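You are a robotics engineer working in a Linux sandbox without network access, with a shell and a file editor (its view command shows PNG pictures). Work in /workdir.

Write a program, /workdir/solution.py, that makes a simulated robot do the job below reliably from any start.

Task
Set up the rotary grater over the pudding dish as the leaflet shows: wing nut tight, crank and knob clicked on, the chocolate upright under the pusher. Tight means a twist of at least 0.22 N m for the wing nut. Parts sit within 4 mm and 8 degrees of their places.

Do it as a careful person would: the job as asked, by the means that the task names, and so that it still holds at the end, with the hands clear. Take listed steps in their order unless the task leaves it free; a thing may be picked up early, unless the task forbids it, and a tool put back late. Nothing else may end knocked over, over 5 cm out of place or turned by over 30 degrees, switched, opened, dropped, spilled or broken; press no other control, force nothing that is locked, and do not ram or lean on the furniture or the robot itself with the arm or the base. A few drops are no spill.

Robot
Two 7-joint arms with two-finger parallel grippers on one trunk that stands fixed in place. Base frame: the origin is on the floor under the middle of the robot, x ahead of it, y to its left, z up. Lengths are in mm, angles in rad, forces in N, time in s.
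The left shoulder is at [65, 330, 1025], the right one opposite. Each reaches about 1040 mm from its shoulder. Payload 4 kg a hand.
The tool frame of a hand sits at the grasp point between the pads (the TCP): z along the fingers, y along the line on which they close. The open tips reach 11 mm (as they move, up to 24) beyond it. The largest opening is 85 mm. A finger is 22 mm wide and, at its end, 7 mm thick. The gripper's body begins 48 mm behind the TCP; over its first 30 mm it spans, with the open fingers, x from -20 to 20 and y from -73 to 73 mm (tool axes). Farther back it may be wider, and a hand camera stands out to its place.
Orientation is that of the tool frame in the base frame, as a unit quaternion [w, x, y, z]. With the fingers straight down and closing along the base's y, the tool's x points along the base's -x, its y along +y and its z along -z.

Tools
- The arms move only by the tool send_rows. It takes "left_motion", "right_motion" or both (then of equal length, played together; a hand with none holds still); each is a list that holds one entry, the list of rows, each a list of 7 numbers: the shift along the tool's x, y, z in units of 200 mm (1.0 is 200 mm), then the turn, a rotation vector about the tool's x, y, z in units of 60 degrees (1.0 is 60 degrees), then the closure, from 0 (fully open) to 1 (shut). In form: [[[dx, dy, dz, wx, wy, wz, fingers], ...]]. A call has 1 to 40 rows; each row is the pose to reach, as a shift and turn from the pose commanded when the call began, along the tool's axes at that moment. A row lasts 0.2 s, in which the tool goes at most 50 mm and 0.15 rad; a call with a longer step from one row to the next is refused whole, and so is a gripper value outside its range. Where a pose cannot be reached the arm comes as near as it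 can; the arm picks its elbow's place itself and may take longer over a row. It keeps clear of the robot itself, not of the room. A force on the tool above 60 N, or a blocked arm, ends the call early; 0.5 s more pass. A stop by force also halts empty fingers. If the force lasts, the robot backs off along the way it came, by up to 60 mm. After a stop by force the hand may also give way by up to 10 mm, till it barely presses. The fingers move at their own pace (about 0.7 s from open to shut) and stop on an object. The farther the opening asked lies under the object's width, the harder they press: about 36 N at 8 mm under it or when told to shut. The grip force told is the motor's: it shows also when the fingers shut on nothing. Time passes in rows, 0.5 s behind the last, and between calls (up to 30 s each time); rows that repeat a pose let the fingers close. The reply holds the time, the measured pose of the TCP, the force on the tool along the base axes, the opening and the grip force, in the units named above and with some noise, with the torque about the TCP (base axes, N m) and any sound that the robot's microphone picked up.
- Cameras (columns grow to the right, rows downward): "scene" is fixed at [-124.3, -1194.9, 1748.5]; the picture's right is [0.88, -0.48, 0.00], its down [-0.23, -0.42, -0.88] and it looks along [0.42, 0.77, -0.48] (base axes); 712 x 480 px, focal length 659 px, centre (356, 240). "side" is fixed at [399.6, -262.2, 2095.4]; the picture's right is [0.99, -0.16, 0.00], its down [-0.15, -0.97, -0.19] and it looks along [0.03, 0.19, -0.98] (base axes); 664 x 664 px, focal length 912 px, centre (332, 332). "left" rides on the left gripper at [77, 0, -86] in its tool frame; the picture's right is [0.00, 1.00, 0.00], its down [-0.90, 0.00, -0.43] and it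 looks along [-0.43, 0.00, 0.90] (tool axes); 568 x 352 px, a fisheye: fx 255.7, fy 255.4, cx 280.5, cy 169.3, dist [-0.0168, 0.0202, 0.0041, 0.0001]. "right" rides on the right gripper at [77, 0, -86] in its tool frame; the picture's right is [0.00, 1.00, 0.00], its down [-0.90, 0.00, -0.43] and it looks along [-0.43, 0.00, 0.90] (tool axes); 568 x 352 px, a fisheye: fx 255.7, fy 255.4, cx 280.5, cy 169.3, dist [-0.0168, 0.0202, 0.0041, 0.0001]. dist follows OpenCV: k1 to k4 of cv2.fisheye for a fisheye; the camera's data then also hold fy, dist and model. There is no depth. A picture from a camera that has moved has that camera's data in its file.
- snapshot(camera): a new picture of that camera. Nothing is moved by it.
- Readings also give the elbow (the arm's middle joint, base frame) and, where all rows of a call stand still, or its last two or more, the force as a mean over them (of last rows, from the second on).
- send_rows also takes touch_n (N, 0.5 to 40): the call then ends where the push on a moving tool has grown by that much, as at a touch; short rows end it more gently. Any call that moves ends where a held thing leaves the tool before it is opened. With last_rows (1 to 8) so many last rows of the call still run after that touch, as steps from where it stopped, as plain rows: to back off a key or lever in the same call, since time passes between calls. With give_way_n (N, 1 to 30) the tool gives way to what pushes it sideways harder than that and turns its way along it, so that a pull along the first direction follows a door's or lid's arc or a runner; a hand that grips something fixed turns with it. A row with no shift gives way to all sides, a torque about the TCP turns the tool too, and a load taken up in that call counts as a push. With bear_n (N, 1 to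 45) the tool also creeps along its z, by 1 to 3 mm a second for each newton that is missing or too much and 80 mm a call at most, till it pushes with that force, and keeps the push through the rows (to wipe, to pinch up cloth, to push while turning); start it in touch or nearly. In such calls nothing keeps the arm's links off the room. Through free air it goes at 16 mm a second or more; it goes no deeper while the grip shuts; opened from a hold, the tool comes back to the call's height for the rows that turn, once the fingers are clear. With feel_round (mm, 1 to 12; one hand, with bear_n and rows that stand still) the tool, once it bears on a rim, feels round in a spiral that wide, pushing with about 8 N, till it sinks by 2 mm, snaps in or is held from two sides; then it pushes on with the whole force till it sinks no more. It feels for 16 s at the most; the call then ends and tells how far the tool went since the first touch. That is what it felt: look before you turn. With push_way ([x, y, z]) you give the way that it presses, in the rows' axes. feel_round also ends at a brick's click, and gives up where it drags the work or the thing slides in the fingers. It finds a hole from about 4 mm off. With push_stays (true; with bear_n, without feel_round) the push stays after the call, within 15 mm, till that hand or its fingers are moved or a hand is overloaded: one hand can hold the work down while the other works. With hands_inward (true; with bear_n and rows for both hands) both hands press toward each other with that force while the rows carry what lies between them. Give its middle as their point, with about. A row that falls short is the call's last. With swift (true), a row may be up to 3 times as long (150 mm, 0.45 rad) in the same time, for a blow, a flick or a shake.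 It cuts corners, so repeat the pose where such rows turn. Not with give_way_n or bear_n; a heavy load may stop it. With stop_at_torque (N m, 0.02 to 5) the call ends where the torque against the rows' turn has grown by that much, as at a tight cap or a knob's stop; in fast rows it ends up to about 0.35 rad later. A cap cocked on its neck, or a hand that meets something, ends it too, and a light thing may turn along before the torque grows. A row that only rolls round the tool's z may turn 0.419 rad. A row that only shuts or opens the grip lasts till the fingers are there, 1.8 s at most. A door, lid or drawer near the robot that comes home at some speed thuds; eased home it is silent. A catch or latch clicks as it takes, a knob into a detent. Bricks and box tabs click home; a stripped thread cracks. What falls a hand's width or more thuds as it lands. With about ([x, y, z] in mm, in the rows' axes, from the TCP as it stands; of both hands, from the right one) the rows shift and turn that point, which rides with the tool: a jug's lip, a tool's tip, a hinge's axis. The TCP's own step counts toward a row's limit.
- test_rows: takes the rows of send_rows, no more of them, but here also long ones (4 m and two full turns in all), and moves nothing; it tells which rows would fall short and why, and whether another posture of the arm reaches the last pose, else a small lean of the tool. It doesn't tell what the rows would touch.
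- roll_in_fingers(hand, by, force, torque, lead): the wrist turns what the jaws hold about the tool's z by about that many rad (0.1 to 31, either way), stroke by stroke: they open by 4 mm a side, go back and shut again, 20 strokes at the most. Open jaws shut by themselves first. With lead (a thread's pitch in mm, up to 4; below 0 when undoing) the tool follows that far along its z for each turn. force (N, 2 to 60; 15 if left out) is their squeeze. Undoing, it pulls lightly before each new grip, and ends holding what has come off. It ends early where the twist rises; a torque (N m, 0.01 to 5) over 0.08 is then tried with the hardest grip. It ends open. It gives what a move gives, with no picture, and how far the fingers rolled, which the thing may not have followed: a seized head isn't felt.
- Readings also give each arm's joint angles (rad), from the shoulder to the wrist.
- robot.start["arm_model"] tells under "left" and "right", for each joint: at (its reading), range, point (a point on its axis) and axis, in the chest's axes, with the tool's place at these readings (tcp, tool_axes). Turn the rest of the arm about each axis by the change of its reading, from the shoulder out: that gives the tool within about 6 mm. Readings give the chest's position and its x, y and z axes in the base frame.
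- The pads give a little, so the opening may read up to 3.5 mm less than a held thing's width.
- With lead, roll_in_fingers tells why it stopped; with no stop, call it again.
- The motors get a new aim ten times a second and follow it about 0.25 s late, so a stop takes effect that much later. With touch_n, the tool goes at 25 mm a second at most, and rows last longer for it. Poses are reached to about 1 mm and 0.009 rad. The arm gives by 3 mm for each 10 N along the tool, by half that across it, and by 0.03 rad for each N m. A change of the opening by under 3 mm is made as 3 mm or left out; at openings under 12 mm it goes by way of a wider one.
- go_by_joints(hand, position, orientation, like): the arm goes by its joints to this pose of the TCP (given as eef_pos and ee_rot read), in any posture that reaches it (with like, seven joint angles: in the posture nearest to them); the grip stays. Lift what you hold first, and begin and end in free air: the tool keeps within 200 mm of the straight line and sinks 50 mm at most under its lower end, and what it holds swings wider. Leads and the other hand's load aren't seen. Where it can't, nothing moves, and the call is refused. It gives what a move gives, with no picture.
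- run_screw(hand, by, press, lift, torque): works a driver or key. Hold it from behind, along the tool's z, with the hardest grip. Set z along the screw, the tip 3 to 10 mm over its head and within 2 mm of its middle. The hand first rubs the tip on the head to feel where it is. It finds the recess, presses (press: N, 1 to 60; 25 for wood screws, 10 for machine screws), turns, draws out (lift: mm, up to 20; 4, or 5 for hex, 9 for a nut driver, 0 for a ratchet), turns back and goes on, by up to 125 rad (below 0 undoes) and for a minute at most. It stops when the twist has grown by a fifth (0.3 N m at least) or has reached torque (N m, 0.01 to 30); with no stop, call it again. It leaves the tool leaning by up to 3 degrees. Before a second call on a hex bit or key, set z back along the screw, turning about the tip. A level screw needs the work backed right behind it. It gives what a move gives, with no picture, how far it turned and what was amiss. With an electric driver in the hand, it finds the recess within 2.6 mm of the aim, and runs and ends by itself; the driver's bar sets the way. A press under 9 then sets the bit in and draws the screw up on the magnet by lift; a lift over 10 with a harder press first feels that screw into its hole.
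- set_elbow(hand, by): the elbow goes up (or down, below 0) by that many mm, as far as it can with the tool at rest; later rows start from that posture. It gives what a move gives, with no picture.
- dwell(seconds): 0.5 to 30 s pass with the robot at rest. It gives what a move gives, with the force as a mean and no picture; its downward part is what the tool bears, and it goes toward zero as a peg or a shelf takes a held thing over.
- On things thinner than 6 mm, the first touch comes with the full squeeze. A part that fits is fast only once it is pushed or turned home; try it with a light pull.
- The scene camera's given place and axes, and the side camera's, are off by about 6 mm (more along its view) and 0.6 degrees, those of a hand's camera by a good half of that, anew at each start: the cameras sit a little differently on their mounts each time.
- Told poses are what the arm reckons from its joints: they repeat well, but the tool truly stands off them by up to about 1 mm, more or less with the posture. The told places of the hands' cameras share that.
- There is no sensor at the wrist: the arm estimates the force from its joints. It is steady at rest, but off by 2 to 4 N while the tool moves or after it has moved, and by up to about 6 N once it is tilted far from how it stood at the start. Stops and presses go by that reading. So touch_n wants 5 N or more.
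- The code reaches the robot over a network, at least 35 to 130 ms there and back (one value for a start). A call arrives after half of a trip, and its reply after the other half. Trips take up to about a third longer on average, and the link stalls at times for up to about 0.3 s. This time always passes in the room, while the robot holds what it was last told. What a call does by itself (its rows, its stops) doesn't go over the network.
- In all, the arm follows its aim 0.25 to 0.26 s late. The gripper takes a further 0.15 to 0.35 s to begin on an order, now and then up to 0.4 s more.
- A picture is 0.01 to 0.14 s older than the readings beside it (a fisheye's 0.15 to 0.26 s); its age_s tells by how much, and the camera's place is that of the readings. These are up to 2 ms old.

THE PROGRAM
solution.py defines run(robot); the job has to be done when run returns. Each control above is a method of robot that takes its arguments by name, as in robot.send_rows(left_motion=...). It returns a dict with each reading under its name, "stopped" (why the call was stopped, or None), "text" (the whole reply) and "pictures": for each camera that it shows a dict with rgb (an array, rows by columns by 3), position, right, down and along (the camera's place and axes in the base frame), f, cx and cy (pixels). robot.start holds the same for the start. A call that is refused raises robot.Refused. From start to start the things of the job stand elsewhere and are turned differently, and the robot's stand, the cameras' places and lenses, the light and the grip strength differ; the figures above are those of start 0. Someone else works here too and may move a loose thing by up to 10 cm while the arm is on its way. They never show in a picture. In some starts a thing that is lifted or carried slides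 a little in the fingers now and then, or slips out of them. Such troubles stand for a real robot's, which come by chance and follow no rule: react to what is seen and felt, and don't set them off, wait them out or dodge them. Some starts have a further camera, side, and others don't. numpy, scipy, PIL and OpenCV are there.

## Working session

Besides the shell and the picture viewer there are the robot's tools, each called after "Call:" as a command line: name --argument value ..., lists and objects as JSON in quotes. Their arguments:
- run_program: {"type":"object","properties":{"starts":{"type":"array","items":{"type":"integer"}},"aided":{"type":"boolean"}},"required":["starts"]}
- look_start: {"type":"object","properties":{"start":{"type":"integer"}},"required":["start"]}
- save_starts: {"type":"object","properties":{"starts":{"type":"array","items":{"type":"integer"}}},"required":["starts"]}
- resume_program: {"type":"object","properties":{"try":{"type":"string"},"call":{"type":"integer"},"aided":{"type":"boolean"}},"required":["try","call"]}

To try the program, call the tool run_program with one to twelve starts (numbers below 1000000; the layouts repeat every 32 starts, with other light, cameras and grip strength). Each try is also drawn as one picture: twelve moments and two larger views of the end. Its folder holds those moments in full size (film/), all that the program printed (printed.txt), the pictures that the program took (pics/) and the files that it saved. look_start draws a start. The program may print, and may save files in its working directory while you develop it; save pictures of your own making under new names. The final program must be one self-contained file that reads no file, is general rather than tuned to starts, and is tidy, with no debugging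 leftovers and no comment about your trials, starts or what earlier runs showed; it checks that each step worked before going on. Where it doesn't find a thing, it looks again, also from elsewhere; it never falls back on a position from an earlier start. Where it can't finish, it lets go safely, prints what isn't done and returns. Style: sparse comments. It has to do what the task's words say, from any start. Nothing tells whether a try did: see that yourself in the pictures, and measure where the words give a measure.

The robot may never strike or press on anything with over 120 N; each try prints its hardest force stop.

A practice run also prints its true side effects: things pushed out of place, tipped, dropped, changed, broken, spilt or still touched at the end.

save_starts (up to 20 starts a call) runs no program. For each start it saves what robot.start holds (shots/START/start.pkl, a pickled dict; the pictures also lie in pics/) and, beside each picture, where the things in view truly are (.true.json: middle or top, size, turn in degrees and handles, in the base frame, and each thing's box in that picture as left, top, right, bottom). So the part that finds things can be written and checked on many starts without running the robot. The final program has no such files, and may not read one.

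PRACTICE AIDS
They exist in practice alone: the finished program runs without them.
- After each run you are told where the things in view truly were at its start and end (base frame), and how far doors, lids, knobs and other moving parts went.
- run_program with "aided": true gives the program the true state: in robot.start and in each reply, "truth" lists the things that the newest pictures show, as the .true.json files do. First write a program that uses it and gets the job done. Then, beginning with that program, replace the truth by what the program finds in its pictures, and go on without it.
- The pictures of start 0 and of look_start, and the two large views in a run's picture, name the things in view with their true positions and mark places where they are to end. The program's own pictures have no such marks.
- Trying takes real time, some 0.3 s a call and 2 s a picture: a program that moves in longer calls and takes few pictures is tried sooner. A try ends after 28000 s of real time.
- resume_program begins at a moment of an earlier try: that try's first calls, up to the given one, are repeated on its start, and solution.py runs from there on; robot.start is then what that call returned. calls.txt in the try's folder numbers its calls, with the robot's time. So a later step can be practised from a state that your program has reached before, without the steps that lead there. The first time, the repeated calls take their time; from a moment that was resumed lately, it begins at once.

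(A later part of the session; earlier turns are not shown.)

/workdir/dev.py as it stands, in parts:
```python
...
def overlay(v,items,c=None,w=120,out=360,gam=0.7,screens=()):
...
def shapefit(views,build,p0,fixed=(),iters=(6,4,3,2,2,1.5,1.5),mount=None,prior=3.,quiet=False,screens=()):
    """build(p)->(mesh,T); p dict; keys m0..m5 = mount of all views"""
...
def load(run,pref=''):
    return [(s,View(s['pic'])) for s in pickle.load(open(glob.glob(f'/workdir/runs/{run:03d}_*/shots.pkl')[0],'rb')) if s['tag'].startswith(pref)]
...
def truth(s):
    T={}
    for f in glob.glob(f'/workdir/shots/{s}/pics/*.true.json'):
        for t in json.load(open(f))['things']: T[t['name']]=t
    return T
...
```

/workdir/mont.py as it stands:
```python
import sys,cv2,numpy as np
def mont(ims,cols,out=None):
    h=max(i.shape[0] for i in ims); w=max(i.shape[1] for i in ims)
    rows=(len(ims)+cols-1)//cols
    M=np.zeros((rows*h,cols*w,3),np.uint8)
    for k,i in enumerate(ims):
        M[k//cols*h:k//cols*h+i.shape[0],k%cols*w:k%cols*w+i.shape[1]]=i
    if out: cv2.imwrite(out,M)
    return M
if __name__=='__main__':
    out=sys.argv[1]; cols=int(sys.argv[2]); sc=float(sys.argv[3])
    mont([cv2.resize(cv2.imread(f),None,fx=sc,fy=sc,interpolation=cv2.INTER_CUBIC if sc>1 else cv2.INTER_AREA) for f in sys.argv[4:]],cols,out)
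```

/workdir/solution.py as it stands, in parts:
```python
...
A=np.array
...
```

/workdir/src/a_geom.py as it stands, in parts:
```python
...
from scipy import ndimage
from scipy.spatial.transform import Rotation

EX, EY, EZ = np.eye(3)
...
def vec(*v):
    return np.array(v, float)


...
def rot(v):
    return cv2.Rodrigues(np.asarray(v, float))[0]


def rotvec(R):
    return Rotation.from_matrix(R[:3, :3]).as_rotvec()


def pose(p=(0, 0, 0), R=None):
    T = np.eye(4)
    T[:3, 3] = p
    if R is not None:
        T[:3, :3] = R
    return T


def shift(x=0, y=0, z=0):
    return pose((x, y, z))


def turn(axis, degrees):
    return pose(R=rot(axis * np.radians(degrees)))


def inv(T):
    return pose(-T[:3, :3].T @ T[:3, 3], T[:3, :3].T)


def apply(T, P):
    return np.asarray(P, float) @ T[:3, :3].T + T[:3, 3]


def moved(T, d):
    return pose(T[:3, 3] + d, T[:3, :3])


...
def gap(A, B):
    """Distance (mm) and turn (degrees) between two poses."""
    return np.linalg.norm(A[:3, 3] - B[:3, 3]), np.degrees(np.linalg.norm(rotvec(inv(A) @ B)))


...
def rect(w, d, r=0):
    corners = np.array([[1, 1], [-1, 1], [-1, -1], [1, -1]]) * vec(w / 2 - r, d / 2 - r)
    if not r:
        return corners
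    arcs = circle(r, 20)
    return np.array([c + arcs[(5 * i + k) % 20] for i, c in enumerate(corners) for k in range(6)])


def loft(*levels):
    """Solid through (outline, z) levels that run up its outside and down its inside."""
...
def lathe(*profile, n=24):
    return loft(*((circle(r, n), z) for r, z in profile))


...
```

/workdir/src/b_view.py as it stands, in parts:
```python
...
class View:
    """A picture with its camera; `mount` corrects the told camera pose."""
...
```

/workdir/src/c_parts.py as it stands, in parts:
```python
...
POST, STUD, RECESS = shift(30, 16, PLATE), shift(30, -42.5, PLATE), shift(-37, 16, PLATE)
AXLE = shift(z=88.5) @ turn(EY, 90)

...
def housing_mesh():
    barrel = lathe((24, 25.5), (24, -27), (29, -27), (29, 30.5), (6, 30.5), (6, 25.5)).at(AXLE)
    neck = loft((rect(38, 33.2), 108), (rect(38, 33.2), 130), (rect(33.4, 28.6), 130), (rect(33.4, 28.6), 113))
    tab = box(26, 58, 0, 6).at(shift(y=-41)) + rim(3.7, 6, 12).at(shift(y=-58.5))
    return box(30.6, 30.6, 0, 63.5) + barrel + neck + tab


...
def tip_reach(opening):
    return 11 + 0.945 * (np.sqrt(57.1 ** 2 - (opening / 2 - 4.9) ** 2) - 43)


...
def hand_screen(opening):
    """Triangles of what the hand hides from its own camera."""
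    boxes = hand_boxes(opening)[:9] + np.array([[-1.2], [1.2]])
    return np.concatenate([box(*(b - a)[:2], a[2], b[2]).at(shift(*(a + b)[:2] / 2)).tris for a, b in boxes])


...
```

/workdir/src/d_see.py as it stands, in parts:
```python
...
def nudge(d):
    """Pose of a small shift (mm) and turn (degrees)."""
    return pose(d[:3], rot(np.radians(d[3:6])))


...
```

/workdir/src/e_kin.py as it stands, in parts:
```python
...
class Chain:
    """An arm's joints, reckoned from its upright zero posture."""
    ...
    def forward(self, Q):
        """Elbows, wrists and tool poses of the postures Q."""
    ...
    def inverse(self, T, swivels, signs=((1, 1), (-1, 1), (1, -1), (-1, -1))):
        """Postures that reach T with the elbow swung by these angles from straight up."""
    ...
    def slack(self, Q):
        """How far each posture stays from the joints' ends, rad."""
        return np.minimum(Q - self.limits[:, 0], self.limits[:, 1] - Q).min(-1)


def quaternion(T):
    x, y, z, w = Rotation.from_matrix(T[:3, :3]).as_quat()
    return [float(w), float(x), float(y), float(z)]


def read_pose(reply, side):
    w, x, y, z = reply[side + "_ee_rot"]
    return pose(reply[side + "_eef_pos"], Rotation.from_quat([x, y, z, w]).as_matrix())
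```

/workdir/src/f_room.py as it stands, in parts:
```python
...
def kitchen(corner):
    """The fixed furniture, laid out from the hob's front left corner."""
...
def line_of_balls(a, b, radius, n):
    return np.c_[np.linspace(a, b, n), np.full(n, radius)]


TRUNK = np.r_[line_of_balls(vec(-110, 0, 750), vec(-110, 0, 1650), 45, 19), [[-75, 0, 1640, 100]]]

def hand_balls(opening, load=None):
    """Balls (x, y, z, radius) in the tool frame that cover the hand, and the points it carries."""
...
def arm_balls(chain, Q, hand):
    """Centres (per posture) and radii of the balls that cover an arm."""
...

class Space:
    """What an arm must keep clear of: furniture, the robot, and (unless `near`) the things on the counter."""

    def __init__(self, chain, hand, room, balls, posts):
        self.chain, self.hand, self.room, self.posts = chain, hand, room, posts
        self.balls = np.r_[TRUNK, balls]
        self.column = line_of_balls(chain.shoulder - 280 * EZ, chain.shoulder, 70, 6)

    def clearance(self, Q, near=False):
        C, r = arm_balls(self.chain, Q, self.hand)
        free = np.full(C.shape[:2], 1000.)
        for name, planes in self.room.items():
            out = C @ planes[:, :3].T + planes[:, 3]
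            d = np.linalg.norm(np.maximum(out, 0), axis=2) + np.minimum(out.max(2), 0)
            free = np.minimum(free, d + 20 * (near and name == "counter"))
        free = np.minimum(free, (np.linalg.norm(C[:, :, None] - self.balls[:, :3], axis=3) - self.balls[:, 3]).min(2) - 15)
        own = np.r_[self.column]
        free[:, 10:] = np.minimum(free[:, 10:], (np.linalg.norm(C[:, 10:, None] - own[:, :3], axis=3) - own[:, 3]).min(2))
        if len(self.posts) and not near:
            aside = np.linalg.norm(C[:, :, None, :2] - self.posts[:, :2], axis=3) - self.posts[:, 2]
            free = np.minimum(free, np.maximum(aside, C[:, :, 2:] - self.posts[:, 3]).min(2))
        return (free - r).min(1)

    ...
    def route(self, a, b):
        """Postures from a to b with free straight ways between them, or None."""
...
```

View /workdir/v/a.png

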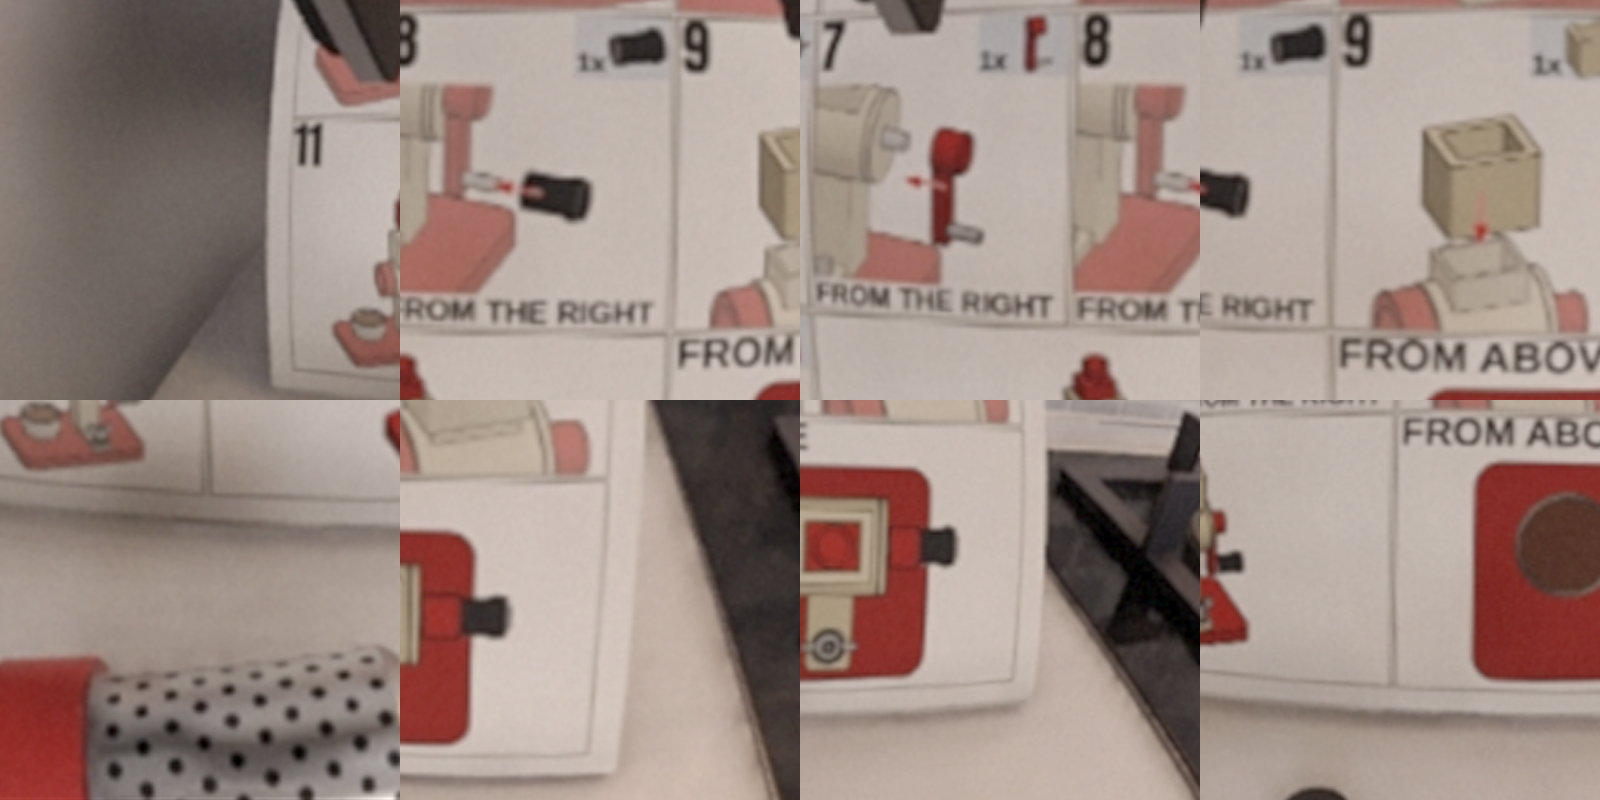

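```bash
cd /workdir; python - <<'E'
import re
s=open('src/f_room.py').read()
s=s.replace("TRUNK = np.r_[line_of_balls(vec(-110, 0, 750), vec(-110, 0, 1650), 45, 19), [[-75, 0, 1640, 100]]]","TRUNK = np.r_[line_of_balls(vec(-70, 0, 750), vec(-70, 0, 1450), 35, 17), [[-15, 0, 1540, 105]]]")
s=s.replace("""        own = np.r_[self.column]
        free[:, 10:] = np.minimum(free[:, 10:], (np.linalg.norm(C[:, 10:, None] - own[:, :3], axis=3) - own[:, 3]).min(2))
""","""        free[:, 10:] = np.minimum(free[:, 10:], ball_gap(C[:, 10:], self.column))
""")
s=s.replace("""        free = np.minimum(free, (np.linalg.norm(C[:, :, None] - self.balls[:, :3], axis=3) - self.balls[:, 3]).min(2) - 15)
""","""        free = np.minimum(free, ball_gap(C, self.balls) - 15)
""")
s=s.replace("""class Space:""","""def ball_gap(C, balls):
    return (cdist(C.reshape(-1, 3), balls[:, :3]) - balls[:, 3]).min(1).reshape(C.shape[:2])


class Space:""")
open('src/f_room.py','w').write(s)
s=open('src/a_geom.py').read()
s=s.replace("from scipy.spatial.transform import Rotation","from scipy.spatial.distance import cdist\nfrom scipy.spatial.transform import Rotation")
open('src/a_geom.py','w').write(s)
s=open('dev.py').read().replace('[a-e]_*','[a-z]_*'); open('dev.py','w').write(s)
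E
cat > src/g_arm.py <<'E'


# ---------------------------------------------------------------- the arms

class Trouble(Exception):
    pass


def between(A, B, s):
    return pose(A[:3, 3] + s * (B[:3, 3] - A[:3, 3]), A[:3, :3] @ rot(s * rotvec(inv(A) @ B)))


class Arm:
    def __init__(self, cell, side):
        self.cell, self.side = cell, side
        self.chain = Chain(cell.reply["arm_model"][side], vec(*cell.reply["chest position"]))
        self.mount = np.eye(4)
        self.closure = float(np.clip(1 - self.opening / 85, 0, 1))
        self.holds = self.held = None

    def read(self, key):
        return np.array(self.cell.reply[f"{self.side}_{key}"], float)

    T = property(lambda self: read_pose(self.cell.reply, self.side))
    q = property(lambda self: self.read("joint angles"))
    force = property(lambda self: self.read("contact_force"))
    moment = property(lambda self: self.read("moment"))
    opening = property(lambda self: float(self.read("opening")))

    def rows(self, poses):
        steps = [inv(self.T) @ T for T in poses]
        return [[[*(D[:3, 3] / 200).tolist(), *(rotvec(D) / np.radians(60)).tolist(), self.closure] for D in steps]]

    def follow(self, poses, **options):
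        return self.cell.call("send_rows", **{self.side + "_motion": self.rows(poses)}, **options)

    def move(self, T, step=25, rest=1, **options):
        """Straight to T, `step` mm a row."""
        while True:
            start = self.T
            far, turned = gap(start, T)
            n = int(max(far / step, turned / 7)) + 1
            reply = self.follow([between(start, T, k / n) for k in range(1, min(n, 36) + 1)] + [T] * rest * (n <= 36), **options)
            if n <= 36 or reply["stopped"] or gap(start, self.T)[0] < 1:
                return reply

    def slide(self, d, **options):
        return self.move(moved(self.T, d), **options)

    def open_to(self, opening):
        self.closure = float(np.clip(1 - opening / 85, 0, 1))
        return self.follow([self.T] * 3)

    def hop(self, q, T=None):
        T = self.chain.forward(q)[2][0] if T is None else T
        return self.cell.call("go_by_joints", hand=self.side, position=T[:3, 3].tolist(), orientation=quaternion(T), like=q.tolist())

    def look(self):
        return View(self.cell.robot.snapshot(camera=self.side)["pictures"][self.side], self.mount)
E
cat > plib.py <<'E'

# ---- physics-test helpers (dev only)
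import pickle
np.set_printoptions(precision=2,suppress=True,linewidth=200)
DOWN=turn(EY,180)
class Cell:
    def __init__(s,robot,model=None):
        s.robot=robot; s.reply=dict(robot.start); s.shots=[]; s.n=0
        if 'arm_model' not in s.reply: s.reply['arm_model']=pickle.load(open('/workdir/shots/0/start.pkl','rb'))['arm_model']
        s.L,s.R=Arm(s,'left'),Arm(s,'right'); s.room=kitchen((396,-312))
        s.R.mount=nudge(vec(1.52,-1.6,-0.31,-0.04,0.1,-0.77))
        for a in (s.L,s.R):
            if a.read('grip_force')>5: a.closure=1.
    def call(s,name,**kw):
        s.reply=getattr(s.robot,name)(**kw); s.n+=1
        ex=s.extra()
        if s.reply['stopped'] or ex: print('  !',s.n,name,s.reply['stopped'],ex)
        return s.reply
    def extra(s): return [l for l in s.reply['text'].split('\n') if l.strip() and not l.startswith(('left_','right_','chest','clock','truth'))]
    def say(s,a,tag=''):
        print(s.n,tag,'t',s.reply['clock'],a.side,a.T[:3,3],'z',a.T[:3,2],'F',a.force,'M',a.moment,'op',a.opening,a.read('grip_force'))
    def snap(s,a,tag=''):
        cam=a if isinstance(a,str) else a.side
        r=s.robot.snapshot(camera=cam); s.n+=1; s.truth={t['name']:t for t in r.get('truth') or []}
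        s.shots.append(dict(tag=tag,cam=cam,pic=r['pictures'][cam],truth=r.get('truth'),left=s.L.T,right=s.R.T,op=(s.L.opening,s.R.opening)))
        pickle.dump(s.shots,open('shots.pkl','wb'))
        return View(r['pictures'][cam],None if isinstance(a,str) else a.mount)
    def tr(s,*names):
        for k,t in s.truth.items():
            if any(n in k for n in names): print('    truth',k,t['centre'],t.get('yaw'),t.get('tilt'),{q:w for q,w in t.items() if q not in('name','centre','yaw','tilt','size','box','foot_top_z')})
    def space(s,a,top=1060,load=None):
        o=s.L if a is s.R else s.R
        C,r=arm_balls(o.chain,o.q,hand_balls(o.opening))
        balls=np.r_[np.c_[C[0],r],line_of_balls(o.chain.shoulder-280*EZ,o.chain.shoulder,70,6)]
        return Space(a.chain,hand_balls(a.opening,load),s.room,balls,np.array([[550,-30,330,top-100],[498,-46,45,top]],float))
    def best(s,a,Ts,top=1060):
        sp=s.space(a,top); Q=a.chain.inverse(Ts[0],np.arange(-120,121,10))
        sc=np.minimum(a.chain.slack(Q),0.5)*100+np.minimum(sp.clearance(Q,True),50)-5*np.linalg.norm(Q-a.q,axis=1)-1000*(a.chain.slack(Q)<0.03)
        for T in Ts[1:]:
            Q2=a.chain.inverse(T,np.arange(-120,121,10)); D=cdist(Q,Q2); j=D.argmin(1)
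            sc+=np.minimum(a.chain.slack(Q2[j]),0.5)*100+np.minimum(sp.clearance(Q2[j],True),50)-30*D.min(1)
        q=Q[sc.argmax()]; print('   posture',q,'slack',a.chain.slack(q).round(2),'clear',sp.clearance(q,True))
        return q
    def travel(s,a,T,then=(),top=1060):
        q=s.best(a,[T,*then],top); path=s.space(a,top).route(a.q,q)
        if path is None: raise Trouble('no route')
        for p0,p1 in zip(path,path[1:]):
            n=int(np.abs((p1-p0)[:6]).max()/0.8)+1
            for k in range(1,n+1):
                a.hop(p0+(p1-p0)*k/n, T if p1 is path[-1] and k==n else None)
        a.move(T)
def grasp(c,yaw,tilt,width,depth,dx=0):
    """hand whose camera is toward heading yaw; tilt>0: camera on top"""
    T=pose(c)@turn(EZ,yaw+180)@DOWN@turn(EY,tilt)
    return T@shift(-dx,0,depth-tip_reach(width))
P0=dict(base=pose((498.4,-32.4,900))@turn(EZ,-89.8),housing=pose((443.7,141.1,900))@turn(EZ,-53.3),hopper=pose((488,-253.7,900))@turn(EZ,-101.7),chocolate=pose((402.5,-68.2,900))@turn(EZ,-31),
 washer=pose((652,-74.3,900)),pusher=pose((517.1,-161.2,900))@turn(EZ,-102.8),crank=pose((592,-92,900))@turn(EZ,-72),nut=pose((418.3,-202.4,900))@turn(EZ,-115.7),dish=pose((563.3,151.2,900)),
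 knob=pose((578.8,-226.1,911.5))@turn(EZ,43)@turn(EY,86)@shift(z=-17.5),drum=pose((612,45,929))@turn(EZ,-79)@turn(EY,90)@shift(z=-48))
E
cat > mkp.sh <<'E'
#!/bin/sh
cat src/[a-g]_*.py plib.py $1 > solution.py
E
chmod +x mkp.sh; python - <<'E'
exec(open('dev.py').read()); exec(open('plib.py').read())
print(grasp((0,0,0),0,30,20,5))
E
```

```text
[[ 0.87 -0.    0.5  -9.55]
 [-0.   -1.   -0.    0.  ]
 [ 0.5   0.   -0.87 16.55]
 [ 0.    0.    0.    1.  ]]
```

```bash
cd /workdir; cat > p1.py <<'E'
def run(robot):
    c=Cell(robot); R,L=c.R,c.L
    c.travel(L,grasp((150,300,1150),-90,0,85,11)); c.say(L,'parked')
    H=P0['housing']; B=P0['base']
    G=grasp(apply(H,(1.75,0,103)),-53.3+90,10,57.5,14)
    G=G
    c.travel(R,moved(G,EZ*90),[G],1050); c.snap(R,'pre')
    R.open_to(75); R.move(G,step=15); c.snap(R,'at'); R.open_to(0); c.say(R,'grip'); c.snap(R,'grip')
    held=inv(R.T)@H
    R.slide(EZ*70,step=15); c.say(R,'lift'); c.snap(R,'lift'); c.tr('housing')
    goal=B@POST@inv(held)
    R.move(moved(goal,EZ*60),step=20); v=c.snap(R,'hover'); c.tr('housing','base')
    R.move(moved(goal,EZ*40),step=10); v=c.snap(R,'hover2'); c.say(R,'hover2')
    sc=[hand_screen(R.opening)]; sc=[apply(R.T,sc[0])]
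    Th,sh=fit([v],MESH['housing'],R.T@held,vec(2,2,1,1,1,1),screens=[sc]); print('housing',sh,inv(R.T@held)@Th)
    Tb,sh=fit([v],MESH['base'],B,vec(2,2,1,.3,.3,1),screens=[sc+[MESH['housing'].at(Th).tris]]); print('base',sh,inv(B)@Tb)
    for k in range(14):
        R.slide(-EZ*3.2,step=3,touch_n=8); c.say(R,f'down{k}')
        if R.force[2]>10: break
    c.snap(R,'down'); c.tr('housing','base'); c.snap('scene'); c.snap('side')
E
./mkp.sh p1.py
```

```text
(no output)
```

Call:
run_program --starts '[0]' --aided true

```text
start 0: the program ran to its end; ended at 56 s after 37 calls; force stops 0; side effects: none; picture: runs/009_start0/film.png
truly, at the start (base frame, mm): grater base middle [499.0, -32.0, 927.0], turned -90.0 degrees; grater housing middle [428.0, 128.0, 965.0], turned -53.0 degrees; thick washer middle [652.0, -74.0, 904.0], turned -180.0 degrees; pudding dish middle [564.0, 151.0, 918.0], turned -103.0 degrees; grater drum middle [612.0, 45.0, 929.0], turned -87.0 degrees; grater hopper middle [489.0, -254.0, 920.0], turned -102.0 degrees; chocolate chunk middle [403.0, -68.0, 915.0], turned -31.0 degrees; grater pusher middle [517.0, -161.0, 928.0], turned -103.0 degrees; wing nut middle [419.0, -202.0, 909.0], turned -116.0 degrees; grater crank middle [600.0, -114.0, 915.0], turned -72.0 degrees; crank knob middle [579.0, -226.0, 912.0], turned -137.0 degrees; drum rest middle [612.0, 48.0, 906.0], turned -79.0 degrees; fridge door middle [311.0, 531.0, 1262.0], turned to 0.0 degrees (shut 0.0, open 112.0)
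truly, at the end (base frame, mm): grater base middle [499.0, -32.0, 927.0], turned -90.0 degrees; grater housing middle [572.0, 70.0, 930.0], turned 23.0 degrees; thick washer middle [652.0, -74.0, 904.0], turned -180.0 degrees; pudding dish middle [575.0, 167.0, 918.0], turned -101.0 degrees; grater drum middle [629.0, 22.0, 929.0], turned 0.0 degrees; grater hopper middle [489.0, -254.0, 920.0], turned -102.0 degrees; chocolate chunk middle [403.0, -68.0, 915.0], turned -31.0 degrees; grater pusher middle [517.0, -161.0, 928.0], turned -103.0 degrees; wing nut middle [419.0, -202.0, 909.0], turned -116.0 degrees; grater crank middle [600.0, -114.0, 915.0], turned -72.0 degrees; crank knob middle [579.0, -226.0, 912.0], turned -137.0 degrees; drum rest middle [629.0, 28.0, 906.0], turned -90.0 degrees; top left drawer unit drawer middle [578.0, -42.0, 780.0], slid to 0.0 (shut 0.0, open 470.0); grater leaflet middle [795.0, -52.0, 1033.0], turned -91.0 degrees; fridge door middle [311.0, 531.0, 1262.0], turned to 0.0 degrees (shut 0.0, open 112.0); second left drawer unit drawer middle [578.0, -42.0, 636.0], slid to 0.0 (shut 0.0, open 470.0)
truly, parts that move: fridge door turns from 0 (shut) to 112 (open) degrees: 0 at the start, 0 to 0 on the way, 0 at the end; top left drawer unit drawer slides from 0 (shut) to 470 (open) mm: 0 at the start, 0 to 0 on the way, 0 at the end; second left drawer unit drawer slides from 0 (shut) to 470 (open) mm: 0 at the start, 0 to 0 on the way, 0 at the end
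.4 1056.8] z [ 0.18 -0.01 -0.98] F [-0.8  1.   1. ] M [-0.12 -0.13 -0.01] op 0.0 20.9
  ! 24 send_rows None ["right joints allow a turn about the tool's z of: [3.316, -3.84]"]
24 down3 t 44.2 right [ 513.8  -64.6 1053.2] z [ 0.18 -0.01 -0.98] F [-1.2  0.6  1.4] M [ 0.04 -0.27  0.02] op 0.0 21.1
  ! 25 send_rows None ["right joints allow a turn about the tool's z of: [3.316, -3.84]"]
25 down4 t 45.4 right [ 514.1  -64.5 1050.1] z [ 0.18 -0.01 -0.98] F [-2.5  0.4  0.4] M [ 0.19 -0.48  0.05] op 0.0 20.9
  ! 26 send_rows None ["right joints allow a turn about the tool's z of: [3.316, -3.84]"]
26 down5 t 46.6 right [ 513.3  -64.3 1047.1] z [ 0.18 -0.01 -0.98] F [-2.8  1.6  2.3] M [-0.08 -0.31 -0.02] op 0.0 20.9
  ! 27 send_rows None ["right joints allow a turn about the tool's z of: [3.316, -3.84]"]
27 down6 t 47.8 right [ 513.4  -64.3 1043.6] z [ 0.18 -0.01 -0.98] F [0.  0.3 1.5] M [-0.02  0.07  0.04] op 0.0 20.9
  ! 28 send_rows None ["right joints allow a turn about the tool's z of: [3.316, -3.84]"]
28 down7 t 48.9 right [ 513.2  -64.5 1040.7] z [ 0.18 -0.01 -0.98] F [-3.1  2.   2.1] M [-0.25 -0.38 -0.03] op 0.0 21.1
  ! 29 send_rows None ["right joints allow a turn about the tool's z of: [3.316, -3.84]"]
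29 down8 t 50.1 right [ 513.3  -64.3 1037.4] z [ 0.18 -0.01 -0.98] F [0.1 2.4 2.2] M [-0.36  0.12  0.16] op 0.0 20.8
  ! 30 send_rows None ["right joints allow a turn about the tool's z of: [3.316, -3.84]"]
30 down9 t 51.3 right [ 513.4  -64.4 1033.9] z [ 0.18 -0.01 -0.98] F [-1.   0.9  4.3] M [-0.14 -0.04  0.26] op 0.0 21.1
  ! 31 send_rows None ["right joints allow a turn about the tool's z of: [3.316, -3.84]"]
31 down10 t 52.5 right [ 513.5  -64.3 1031.2] z [ 0.18 -0.01 -0.98] F [0.2 1.5 4.2] M [-0.21  0.09  0.15] op 0.0 21.0
  ! 32 send_rows None ["right joints allow a turn about the tool's z of: [3.316, -3.84]"]
32 down11 t 53.7 right [ 513.5  -64.5 1028. ] z [ 0.18 -0.01 -0.98] F [-0.5  2.2  3.2] M [-0.31 -0.12 -0.01] op 0.0 20.5
  ! 33 send_rows None ["right joints allow a turn about the tool's z of: [3.316, -3.84]"]
33 down12 t 54.9 right [ 513.4  -64.5 1024.5] z [ 0.18 -0.01 -0.98] F [0.  1.3 2.2] M [ 0.03 -0.11  0.1 ] op 0.0 21.2
  ! 34 send_rows None ["right joints allow a turn about the tool's z of: [3.316, -3.84]"]
34 down13 t 56.1 right [ 513.5  -64.4 1021.5] z [ 0.18 -0.01 -0.98] F [-2.   1.9  1.9] M [-0.1  -0.38  0.02] op 0.0 21.1
    truth grater base [499.0, -32.0, 927.0] -90.0 0 {}
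    truth grater housing [572.0, 70.0, 930.0] 23.0 89 {}
```

```bash
cd /workdir; grep -v "joints allow" runs/009_start0/printed.txt | head -40; cat runs/009_start0/calls.txt | cut -c1-200 | head -24
```

```text
   posture [ 0.77 -0.55  0.14  1.87  0.07  1.81  0.94] slack 0.23 clear [48.04]
6 parked t 16.6 left [ 150.   300.  1150.2] z [-0.  0. -1.] F [ 1.3 -0.8  1.6] M [0.03 0.08 0.01] op 85.1 0.0
   posture [ 1.12  0.63  0.5   0.86 -0.27  1.53 -0.1 ] slack 0.51 clear [23.08]
13 grip t 32.2 right [ 444.4  139.3 1008. ] z [ 0.14  0.1  -0.99] F [1.2 3.4 2.3] M [-0.58  0.18 -0.04] op 60.4 35.9
15 lift t 34.1 right [ 443.9  139.2 1078. ] z [ 0.14  0.1  -0.99] F [-0.2  1.6 -2.7] M [-0.19 -0.23 -0.11] op 60.4 35.2
    truth grater housing [427.0, 127.0, 1035.0] -53.0 0 {}
    truth grater base [499.0, -32.0, 927.0] -90.0 0 {}
    truth grater housing [572.0, 70.0, 930.0] 23.0 89 {}
20 hover2 t 39.3 right [ 513.6  -64.6 1065.4] z [ 0.18 -0.01 -0.98] F [-2.7  2.1 -0.2] M [-0.24 -0.48 -0.05] op 0.0 21.1
housing 0.03225806451612903 [[ 1.   -0.   -0.01 -0.89]
 [ 0.    1.    0.01  0.53]
 [ 0.01 -0.01  1.   -0.19]
 [ 0.    0.    0.    1.  ]]
base 0.9724137931034482 [[ 1.   -0.   -0.    0.36]
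 [ 0.    1.    0.   -0.57]
 [ 0.   -0.    1.   -0.56]
 [ 0.    0.    0.    1.  ]]
21 down0 t 40.6 right [ 513.6  -64.3 1063.2] z [ 0.18 -0.01 -0.98] F [-2.1  1.4  2.3] M [-0.18 -0.32  0.04] op 0.0 20.8
22 down1 t 41.8 right [ 513.9  -64.4 1059.7] z [ 0.18 -0.01 -0.98] F [-1.   2.2  2.4] M [-0.26 -0.11 -0.01] op 0.0 20.1
23 down2 t 43.0 right [ 514.   -64.4 1056.8] z [ 0.18 -0.01 -0.98] F [-0.8  1.   1. ] M [-0.12 -0.13 -0.01] op 0.0 20.9
24 down3 t 44.2 right [ 513.8  -64.6 1053.2] z [ 0.18 -0.01 -0.98] F [-1.2  0.6  1.4] M [ 0.04 -0.27  0.02] op 0.0 21.1
25 down4 t 45.4 right [ 514.1  -64.5 1050.1] z [ 0.18 -0.01 -0.98] F [-2.5  0.4  0.4] M [ 0.19 -0.48  0.05] op 0.0 20.9
26 down5 t 46.6 right [ 513.3  -64.3 1047.1] z [ 0.18 -0.01 -0.98] F [-2.8  1.6  2.3] M [-0.08 -0.31 -0.02] op 0.0 20.9
27 down6 t 47.8 right [ 513.4  -64.3 1043.6] z [ 0.18 -0.01 -0.98] F [0.  0.3 1.5] M [-0.02  0.07  0.04] op 0.0 20.9
28 down7 t 48.9 right [ 513.2  -64.5 1040.7] z [ 0.18 -0.01 -0.98] F [-3.1  2.   2.1] M [-0.25 -0.38 -0.03] op 0.0 21.1
29 down8 t 50.1 right [ 513.3  -64.3 1037.4] z [ 0.18 -0.01 -0.98] F [0.1 2.4 2.2] M [-0.36  0.12  0.16] op 0.0 20.8
30 down9 t 51.3 right [ 513.4  -64.4 1033.9] z [ 0.18 -0.01 -0.98] F [-1.   0.9  4.3] M [-0.14 -0.04  0.26] op 0.0 21.1
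31 down10 t 52.5 right [ 513.5  -64.3 1031.2] z [ 0.18 -0.01 -0.98] F [0.2 1.5 4.2] M [-0.21  0.09  0.15] op 0.0 21.0
32 down11 t 53.7 right [ 513.5  -64.5 1028. ] z [ 0.18 -0.01 -0.98] F [-0.5  2.2  3.2] M [-0.31 -0.12 -0.01] op 0.0 20.5
33 down12 t 54.9 right [ 513.4  -64.5 1024.5] z [ 0.18 -0.01 -0.98] F [0.  1.3 2.2] M [ 0.03 -0.11  0.1 ] op 0.0 21.2
34 down13 t 56.1 right [ 513.5  -64.4 1021.5] z [ 0.18 -0.01 -0.98] F [-2.   1.9  1.9] M [-0.1  -0.38  0.02] op 0.0 21.1
    truth grater base [499.0, -32.0, 927.0] -90.0 0 {}
    truth grater housing [572.0, 70.0, 930.0] 23.0 89 {}
1 4.1 s go_by_joints
2 8.0 s go_by_joints
3 10.0 s go_by_joints
4 12.3 s go_by_joints
5 15.6 s go_by_joints
6 16.6 s send_rows
7 25.1 s go_by_joints
8 26.1 s send_rows
9 26.2 s snapshot
10 27.8 s send_rows
11 30.0 s send_rows
12 30.1 s snapshot
13 32.2 s send_rows
14 32.3 s snapshot
15 34.1 s send_rows
16 34.2 s snapshot
17 36.0 s send_rows
18 36.0 s snapshot
19 39.3 s send_rows
20 39.4 s snapshot
21 40.6 s send_rows
22 41.8 s send_rows
23 43.0 s send_rows
24 44.2 s send_rows
```

View /workdir/runs/009_start0/film.png

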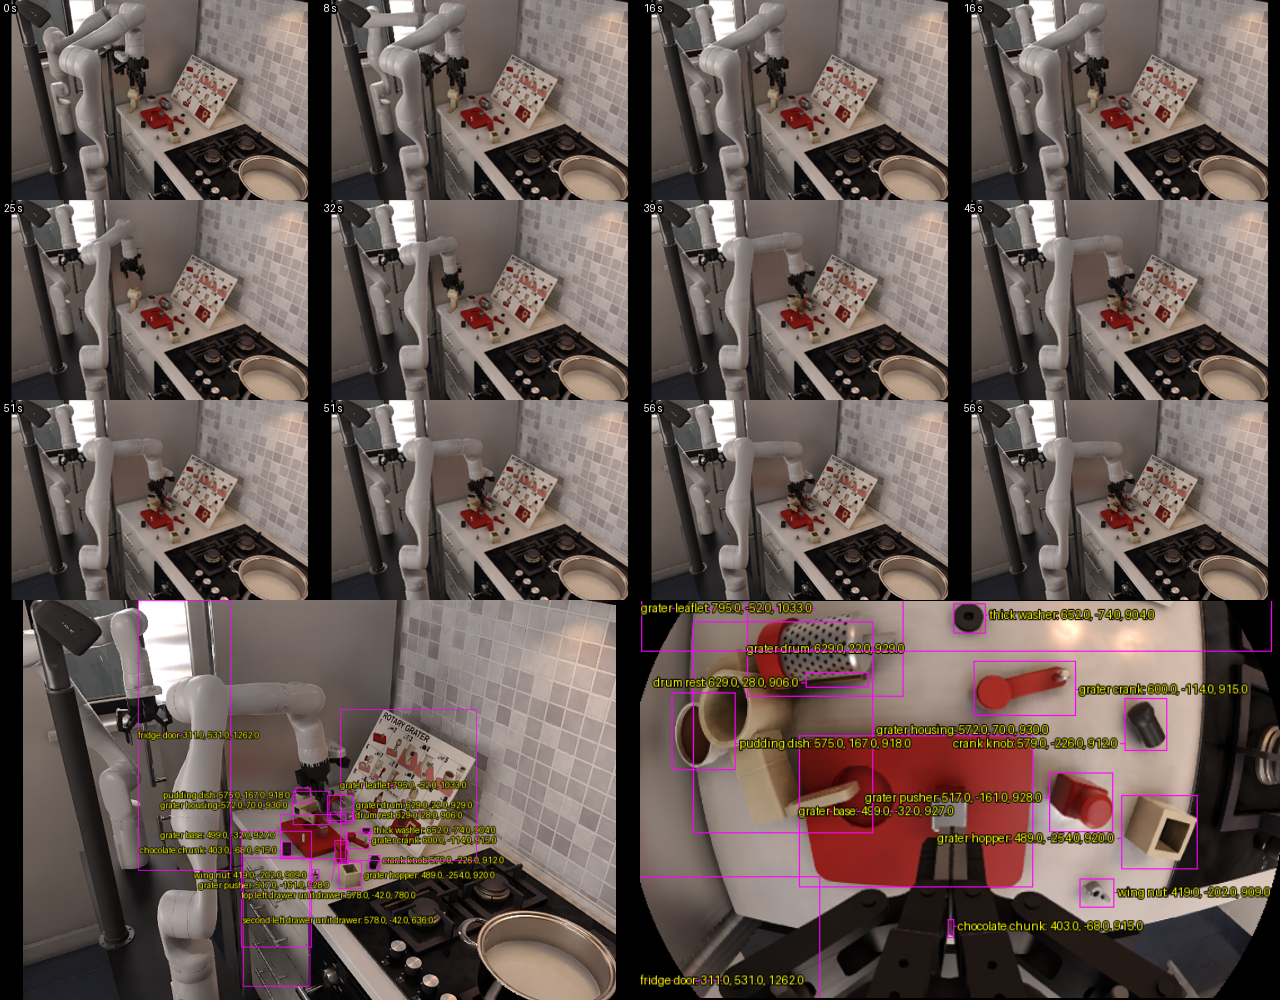

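```bash
cd /workdir; grep -E "! (1[0-9]) " runs/009_start0/printed.txt; python - <<'E'
exec(open('dev.py').read())
mont([v.pic['rgb'][...,::-1] for s,v in load(9)[:6]],3,'v/a.png')
E
```

```text
  ! 10 send_rows None ["right joints allow a turn about the tool's z of: [3.142, -3.491]"]
  ! 11 send_rows None ["right joints allow a turn about the tool's z of: [3.316, -3.491]"]
  ! 13 send_rows None ["right joints allow a turn about the tool's z of: [3.316, -3.491]"]
  ! 15 send_rows None ["right joints allow a turn about the tool's z of: [3.142, -3.491]"]
  ! 17 send_rows stopped in row 6 (right hand): the held thing left the tool; the commanded pose is now the measured one ["right joints allow a turn about the tool's z of: [3.142, -3.665]", 'stopped in row 6 (right hand): the held thing left the tool; the commanded pose is now the measured one']
  ! 19 send_rows None ["right joints allow a turn about the tool's z of: [3.316, -3.84]"]
```

View /workdir/v/a.png

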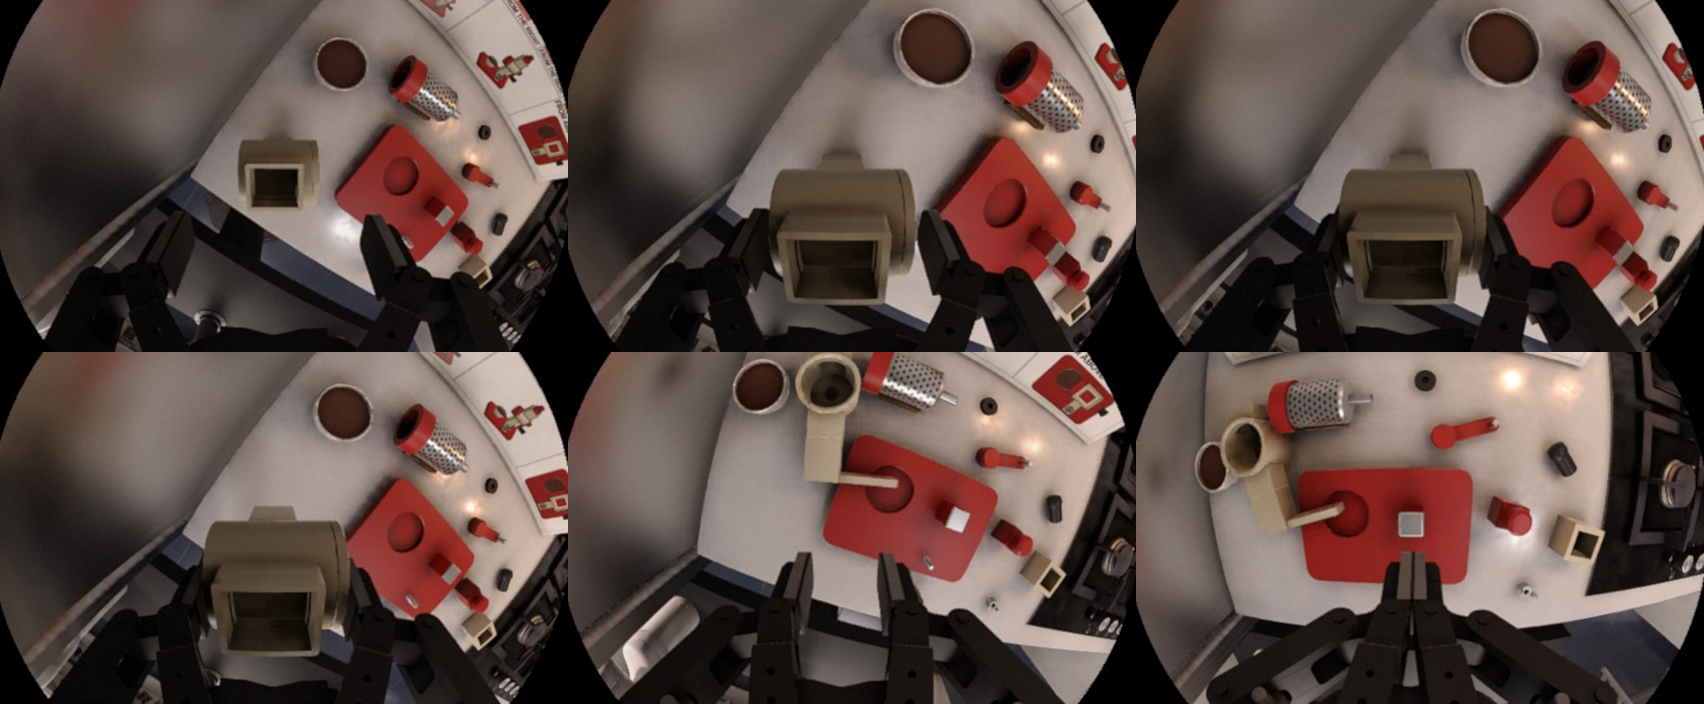

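```bash
cd /workdir; cat > m3.py <<'E'
exec(open('dev.py').read()); exec(open('plib.py').read())
M0=nudge(vec(1.52,-1.6,-0.31,-0.04,0.1,-0.77))
L9=load(9); V=[v for s,v in L9[:2]]+[v for s,v in load(6,'housing')]+[v for s,v in load(6,'base')]
for v in V: v.mount=M0
def hm(p):
    barrel = lathe((p['ri'], 25.5), (p['ri'], p['x0']), (p['R'], p['x0']), (p['R'], p['x1']), (p['rh'], p['x1']), (p['rh'], 25.5)).at(shift(z=p['za'])@turn(EY,90))
    neck = loft((rect(p['nx'], p['ny']), 108), (rect(p['nx'], p['ny']), p['nz']), (rect(p['ix'], p['iy']), p['nz']), (rect(p['ix'], p['iy']), 113)).at(shift(p['no']))
    tab = box(26, 58, 0, 6).at(shift(y=-41)) + rim(3.7, 6, 12).at(shift(y=-58.5))
    return box(p['c'], p['c'], 0, 63.5) + barrel + neck + tab
def build(p): return hm(p),pose((p['x'],p['y'],900))@turn(EZ,p['yaw'])
p=shapefit(V,build,dict(x=443.7,y=141.1,yaw=-53.3,ri=24,x0=-29.5,x1=31,R=29,rh=6,za=88.5,nx=38,ny=33.2,nz=130,ix=33.4,iy=28.6,no=0,c=30.6))
ims=[overlay(v,[build(p)],w=200 if i==1 else 150,out=400) for i,v in enumerate(V[:5])]
V2=[v for s,v in L9[4:6]]
ims+=[overlay(L9[4][1],[],vec(265,75),150,400),overlay(L9[5][1],[],vec(140,125),150,400),overlay(L9[4][1],[],vec(265,35),75,400)]
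mont(ims,4,'v/a.png')
E
python m3.py
```

```text
n 3008 med 0.56 {'x': 443.75, 'y': 141.65, 'yaw': -53.0, 'ri': 24.0, 'x0': -28.56, 'x1': 32.11, 'R': 28.1, 'rh': 5.85, 'za': 89.85, 'nx': 37.25, 'ny': 35.24, 'nz': 129.53, 'ix': 31.19, 'iy': 28.97, 'no': 0.9, 'c': 31.0}
```

View /workdir/v/a.png

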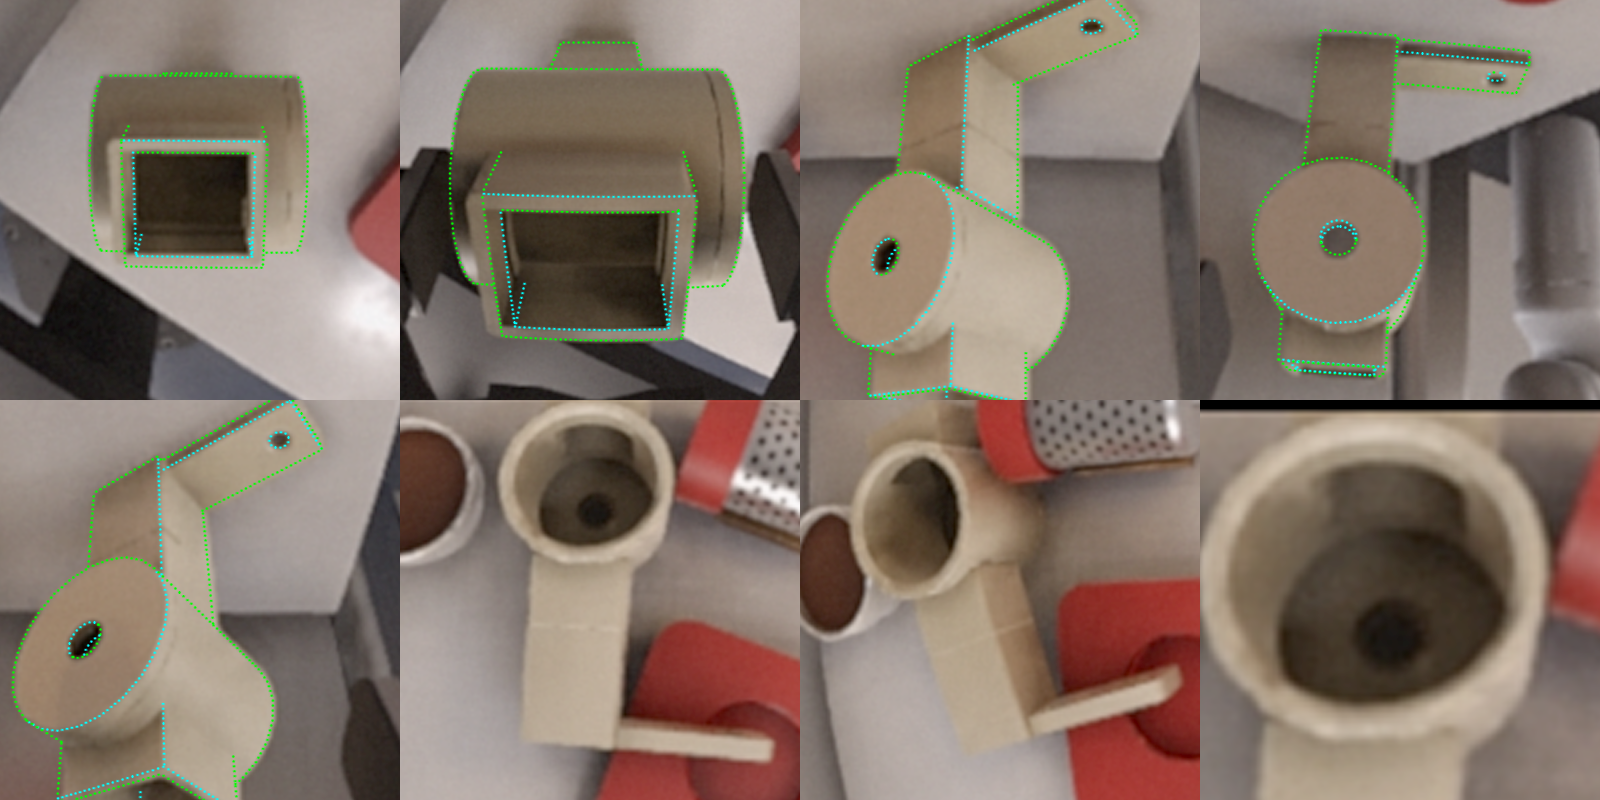

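```bash
cd /workdir; sed -i "s/not l.startswith(('left_','right_','chest','clock','truth'))/not l.startswith(('left_','right_','chest','clock','truth','left joints','right joints'))/" plib.py
sed -i "s/lathe((24, 25.5), (24, -27), (29, -27), (29, 30.5), (6, 30.5), (6, 25.5))/lathe((24, 26), (24, -29), (28.5, -29), (28.5, 31.7), (6, 31.7), (6, 26))/; s/shift(z=88.5)/shift(z=89.5)/" src/c_parts.py
sed -i "s/G=grasp(apply(H,(1.75,0,103)),-53.3+90,10,57.5,14)/G=grasp(apply(H,(0,0,122)),-53.3+180,0,35,8)/; s/R.open_to(75)/R.open_to(55)/" p1.py; ./mkp.sh p1.py
```

```text
(no output)
```

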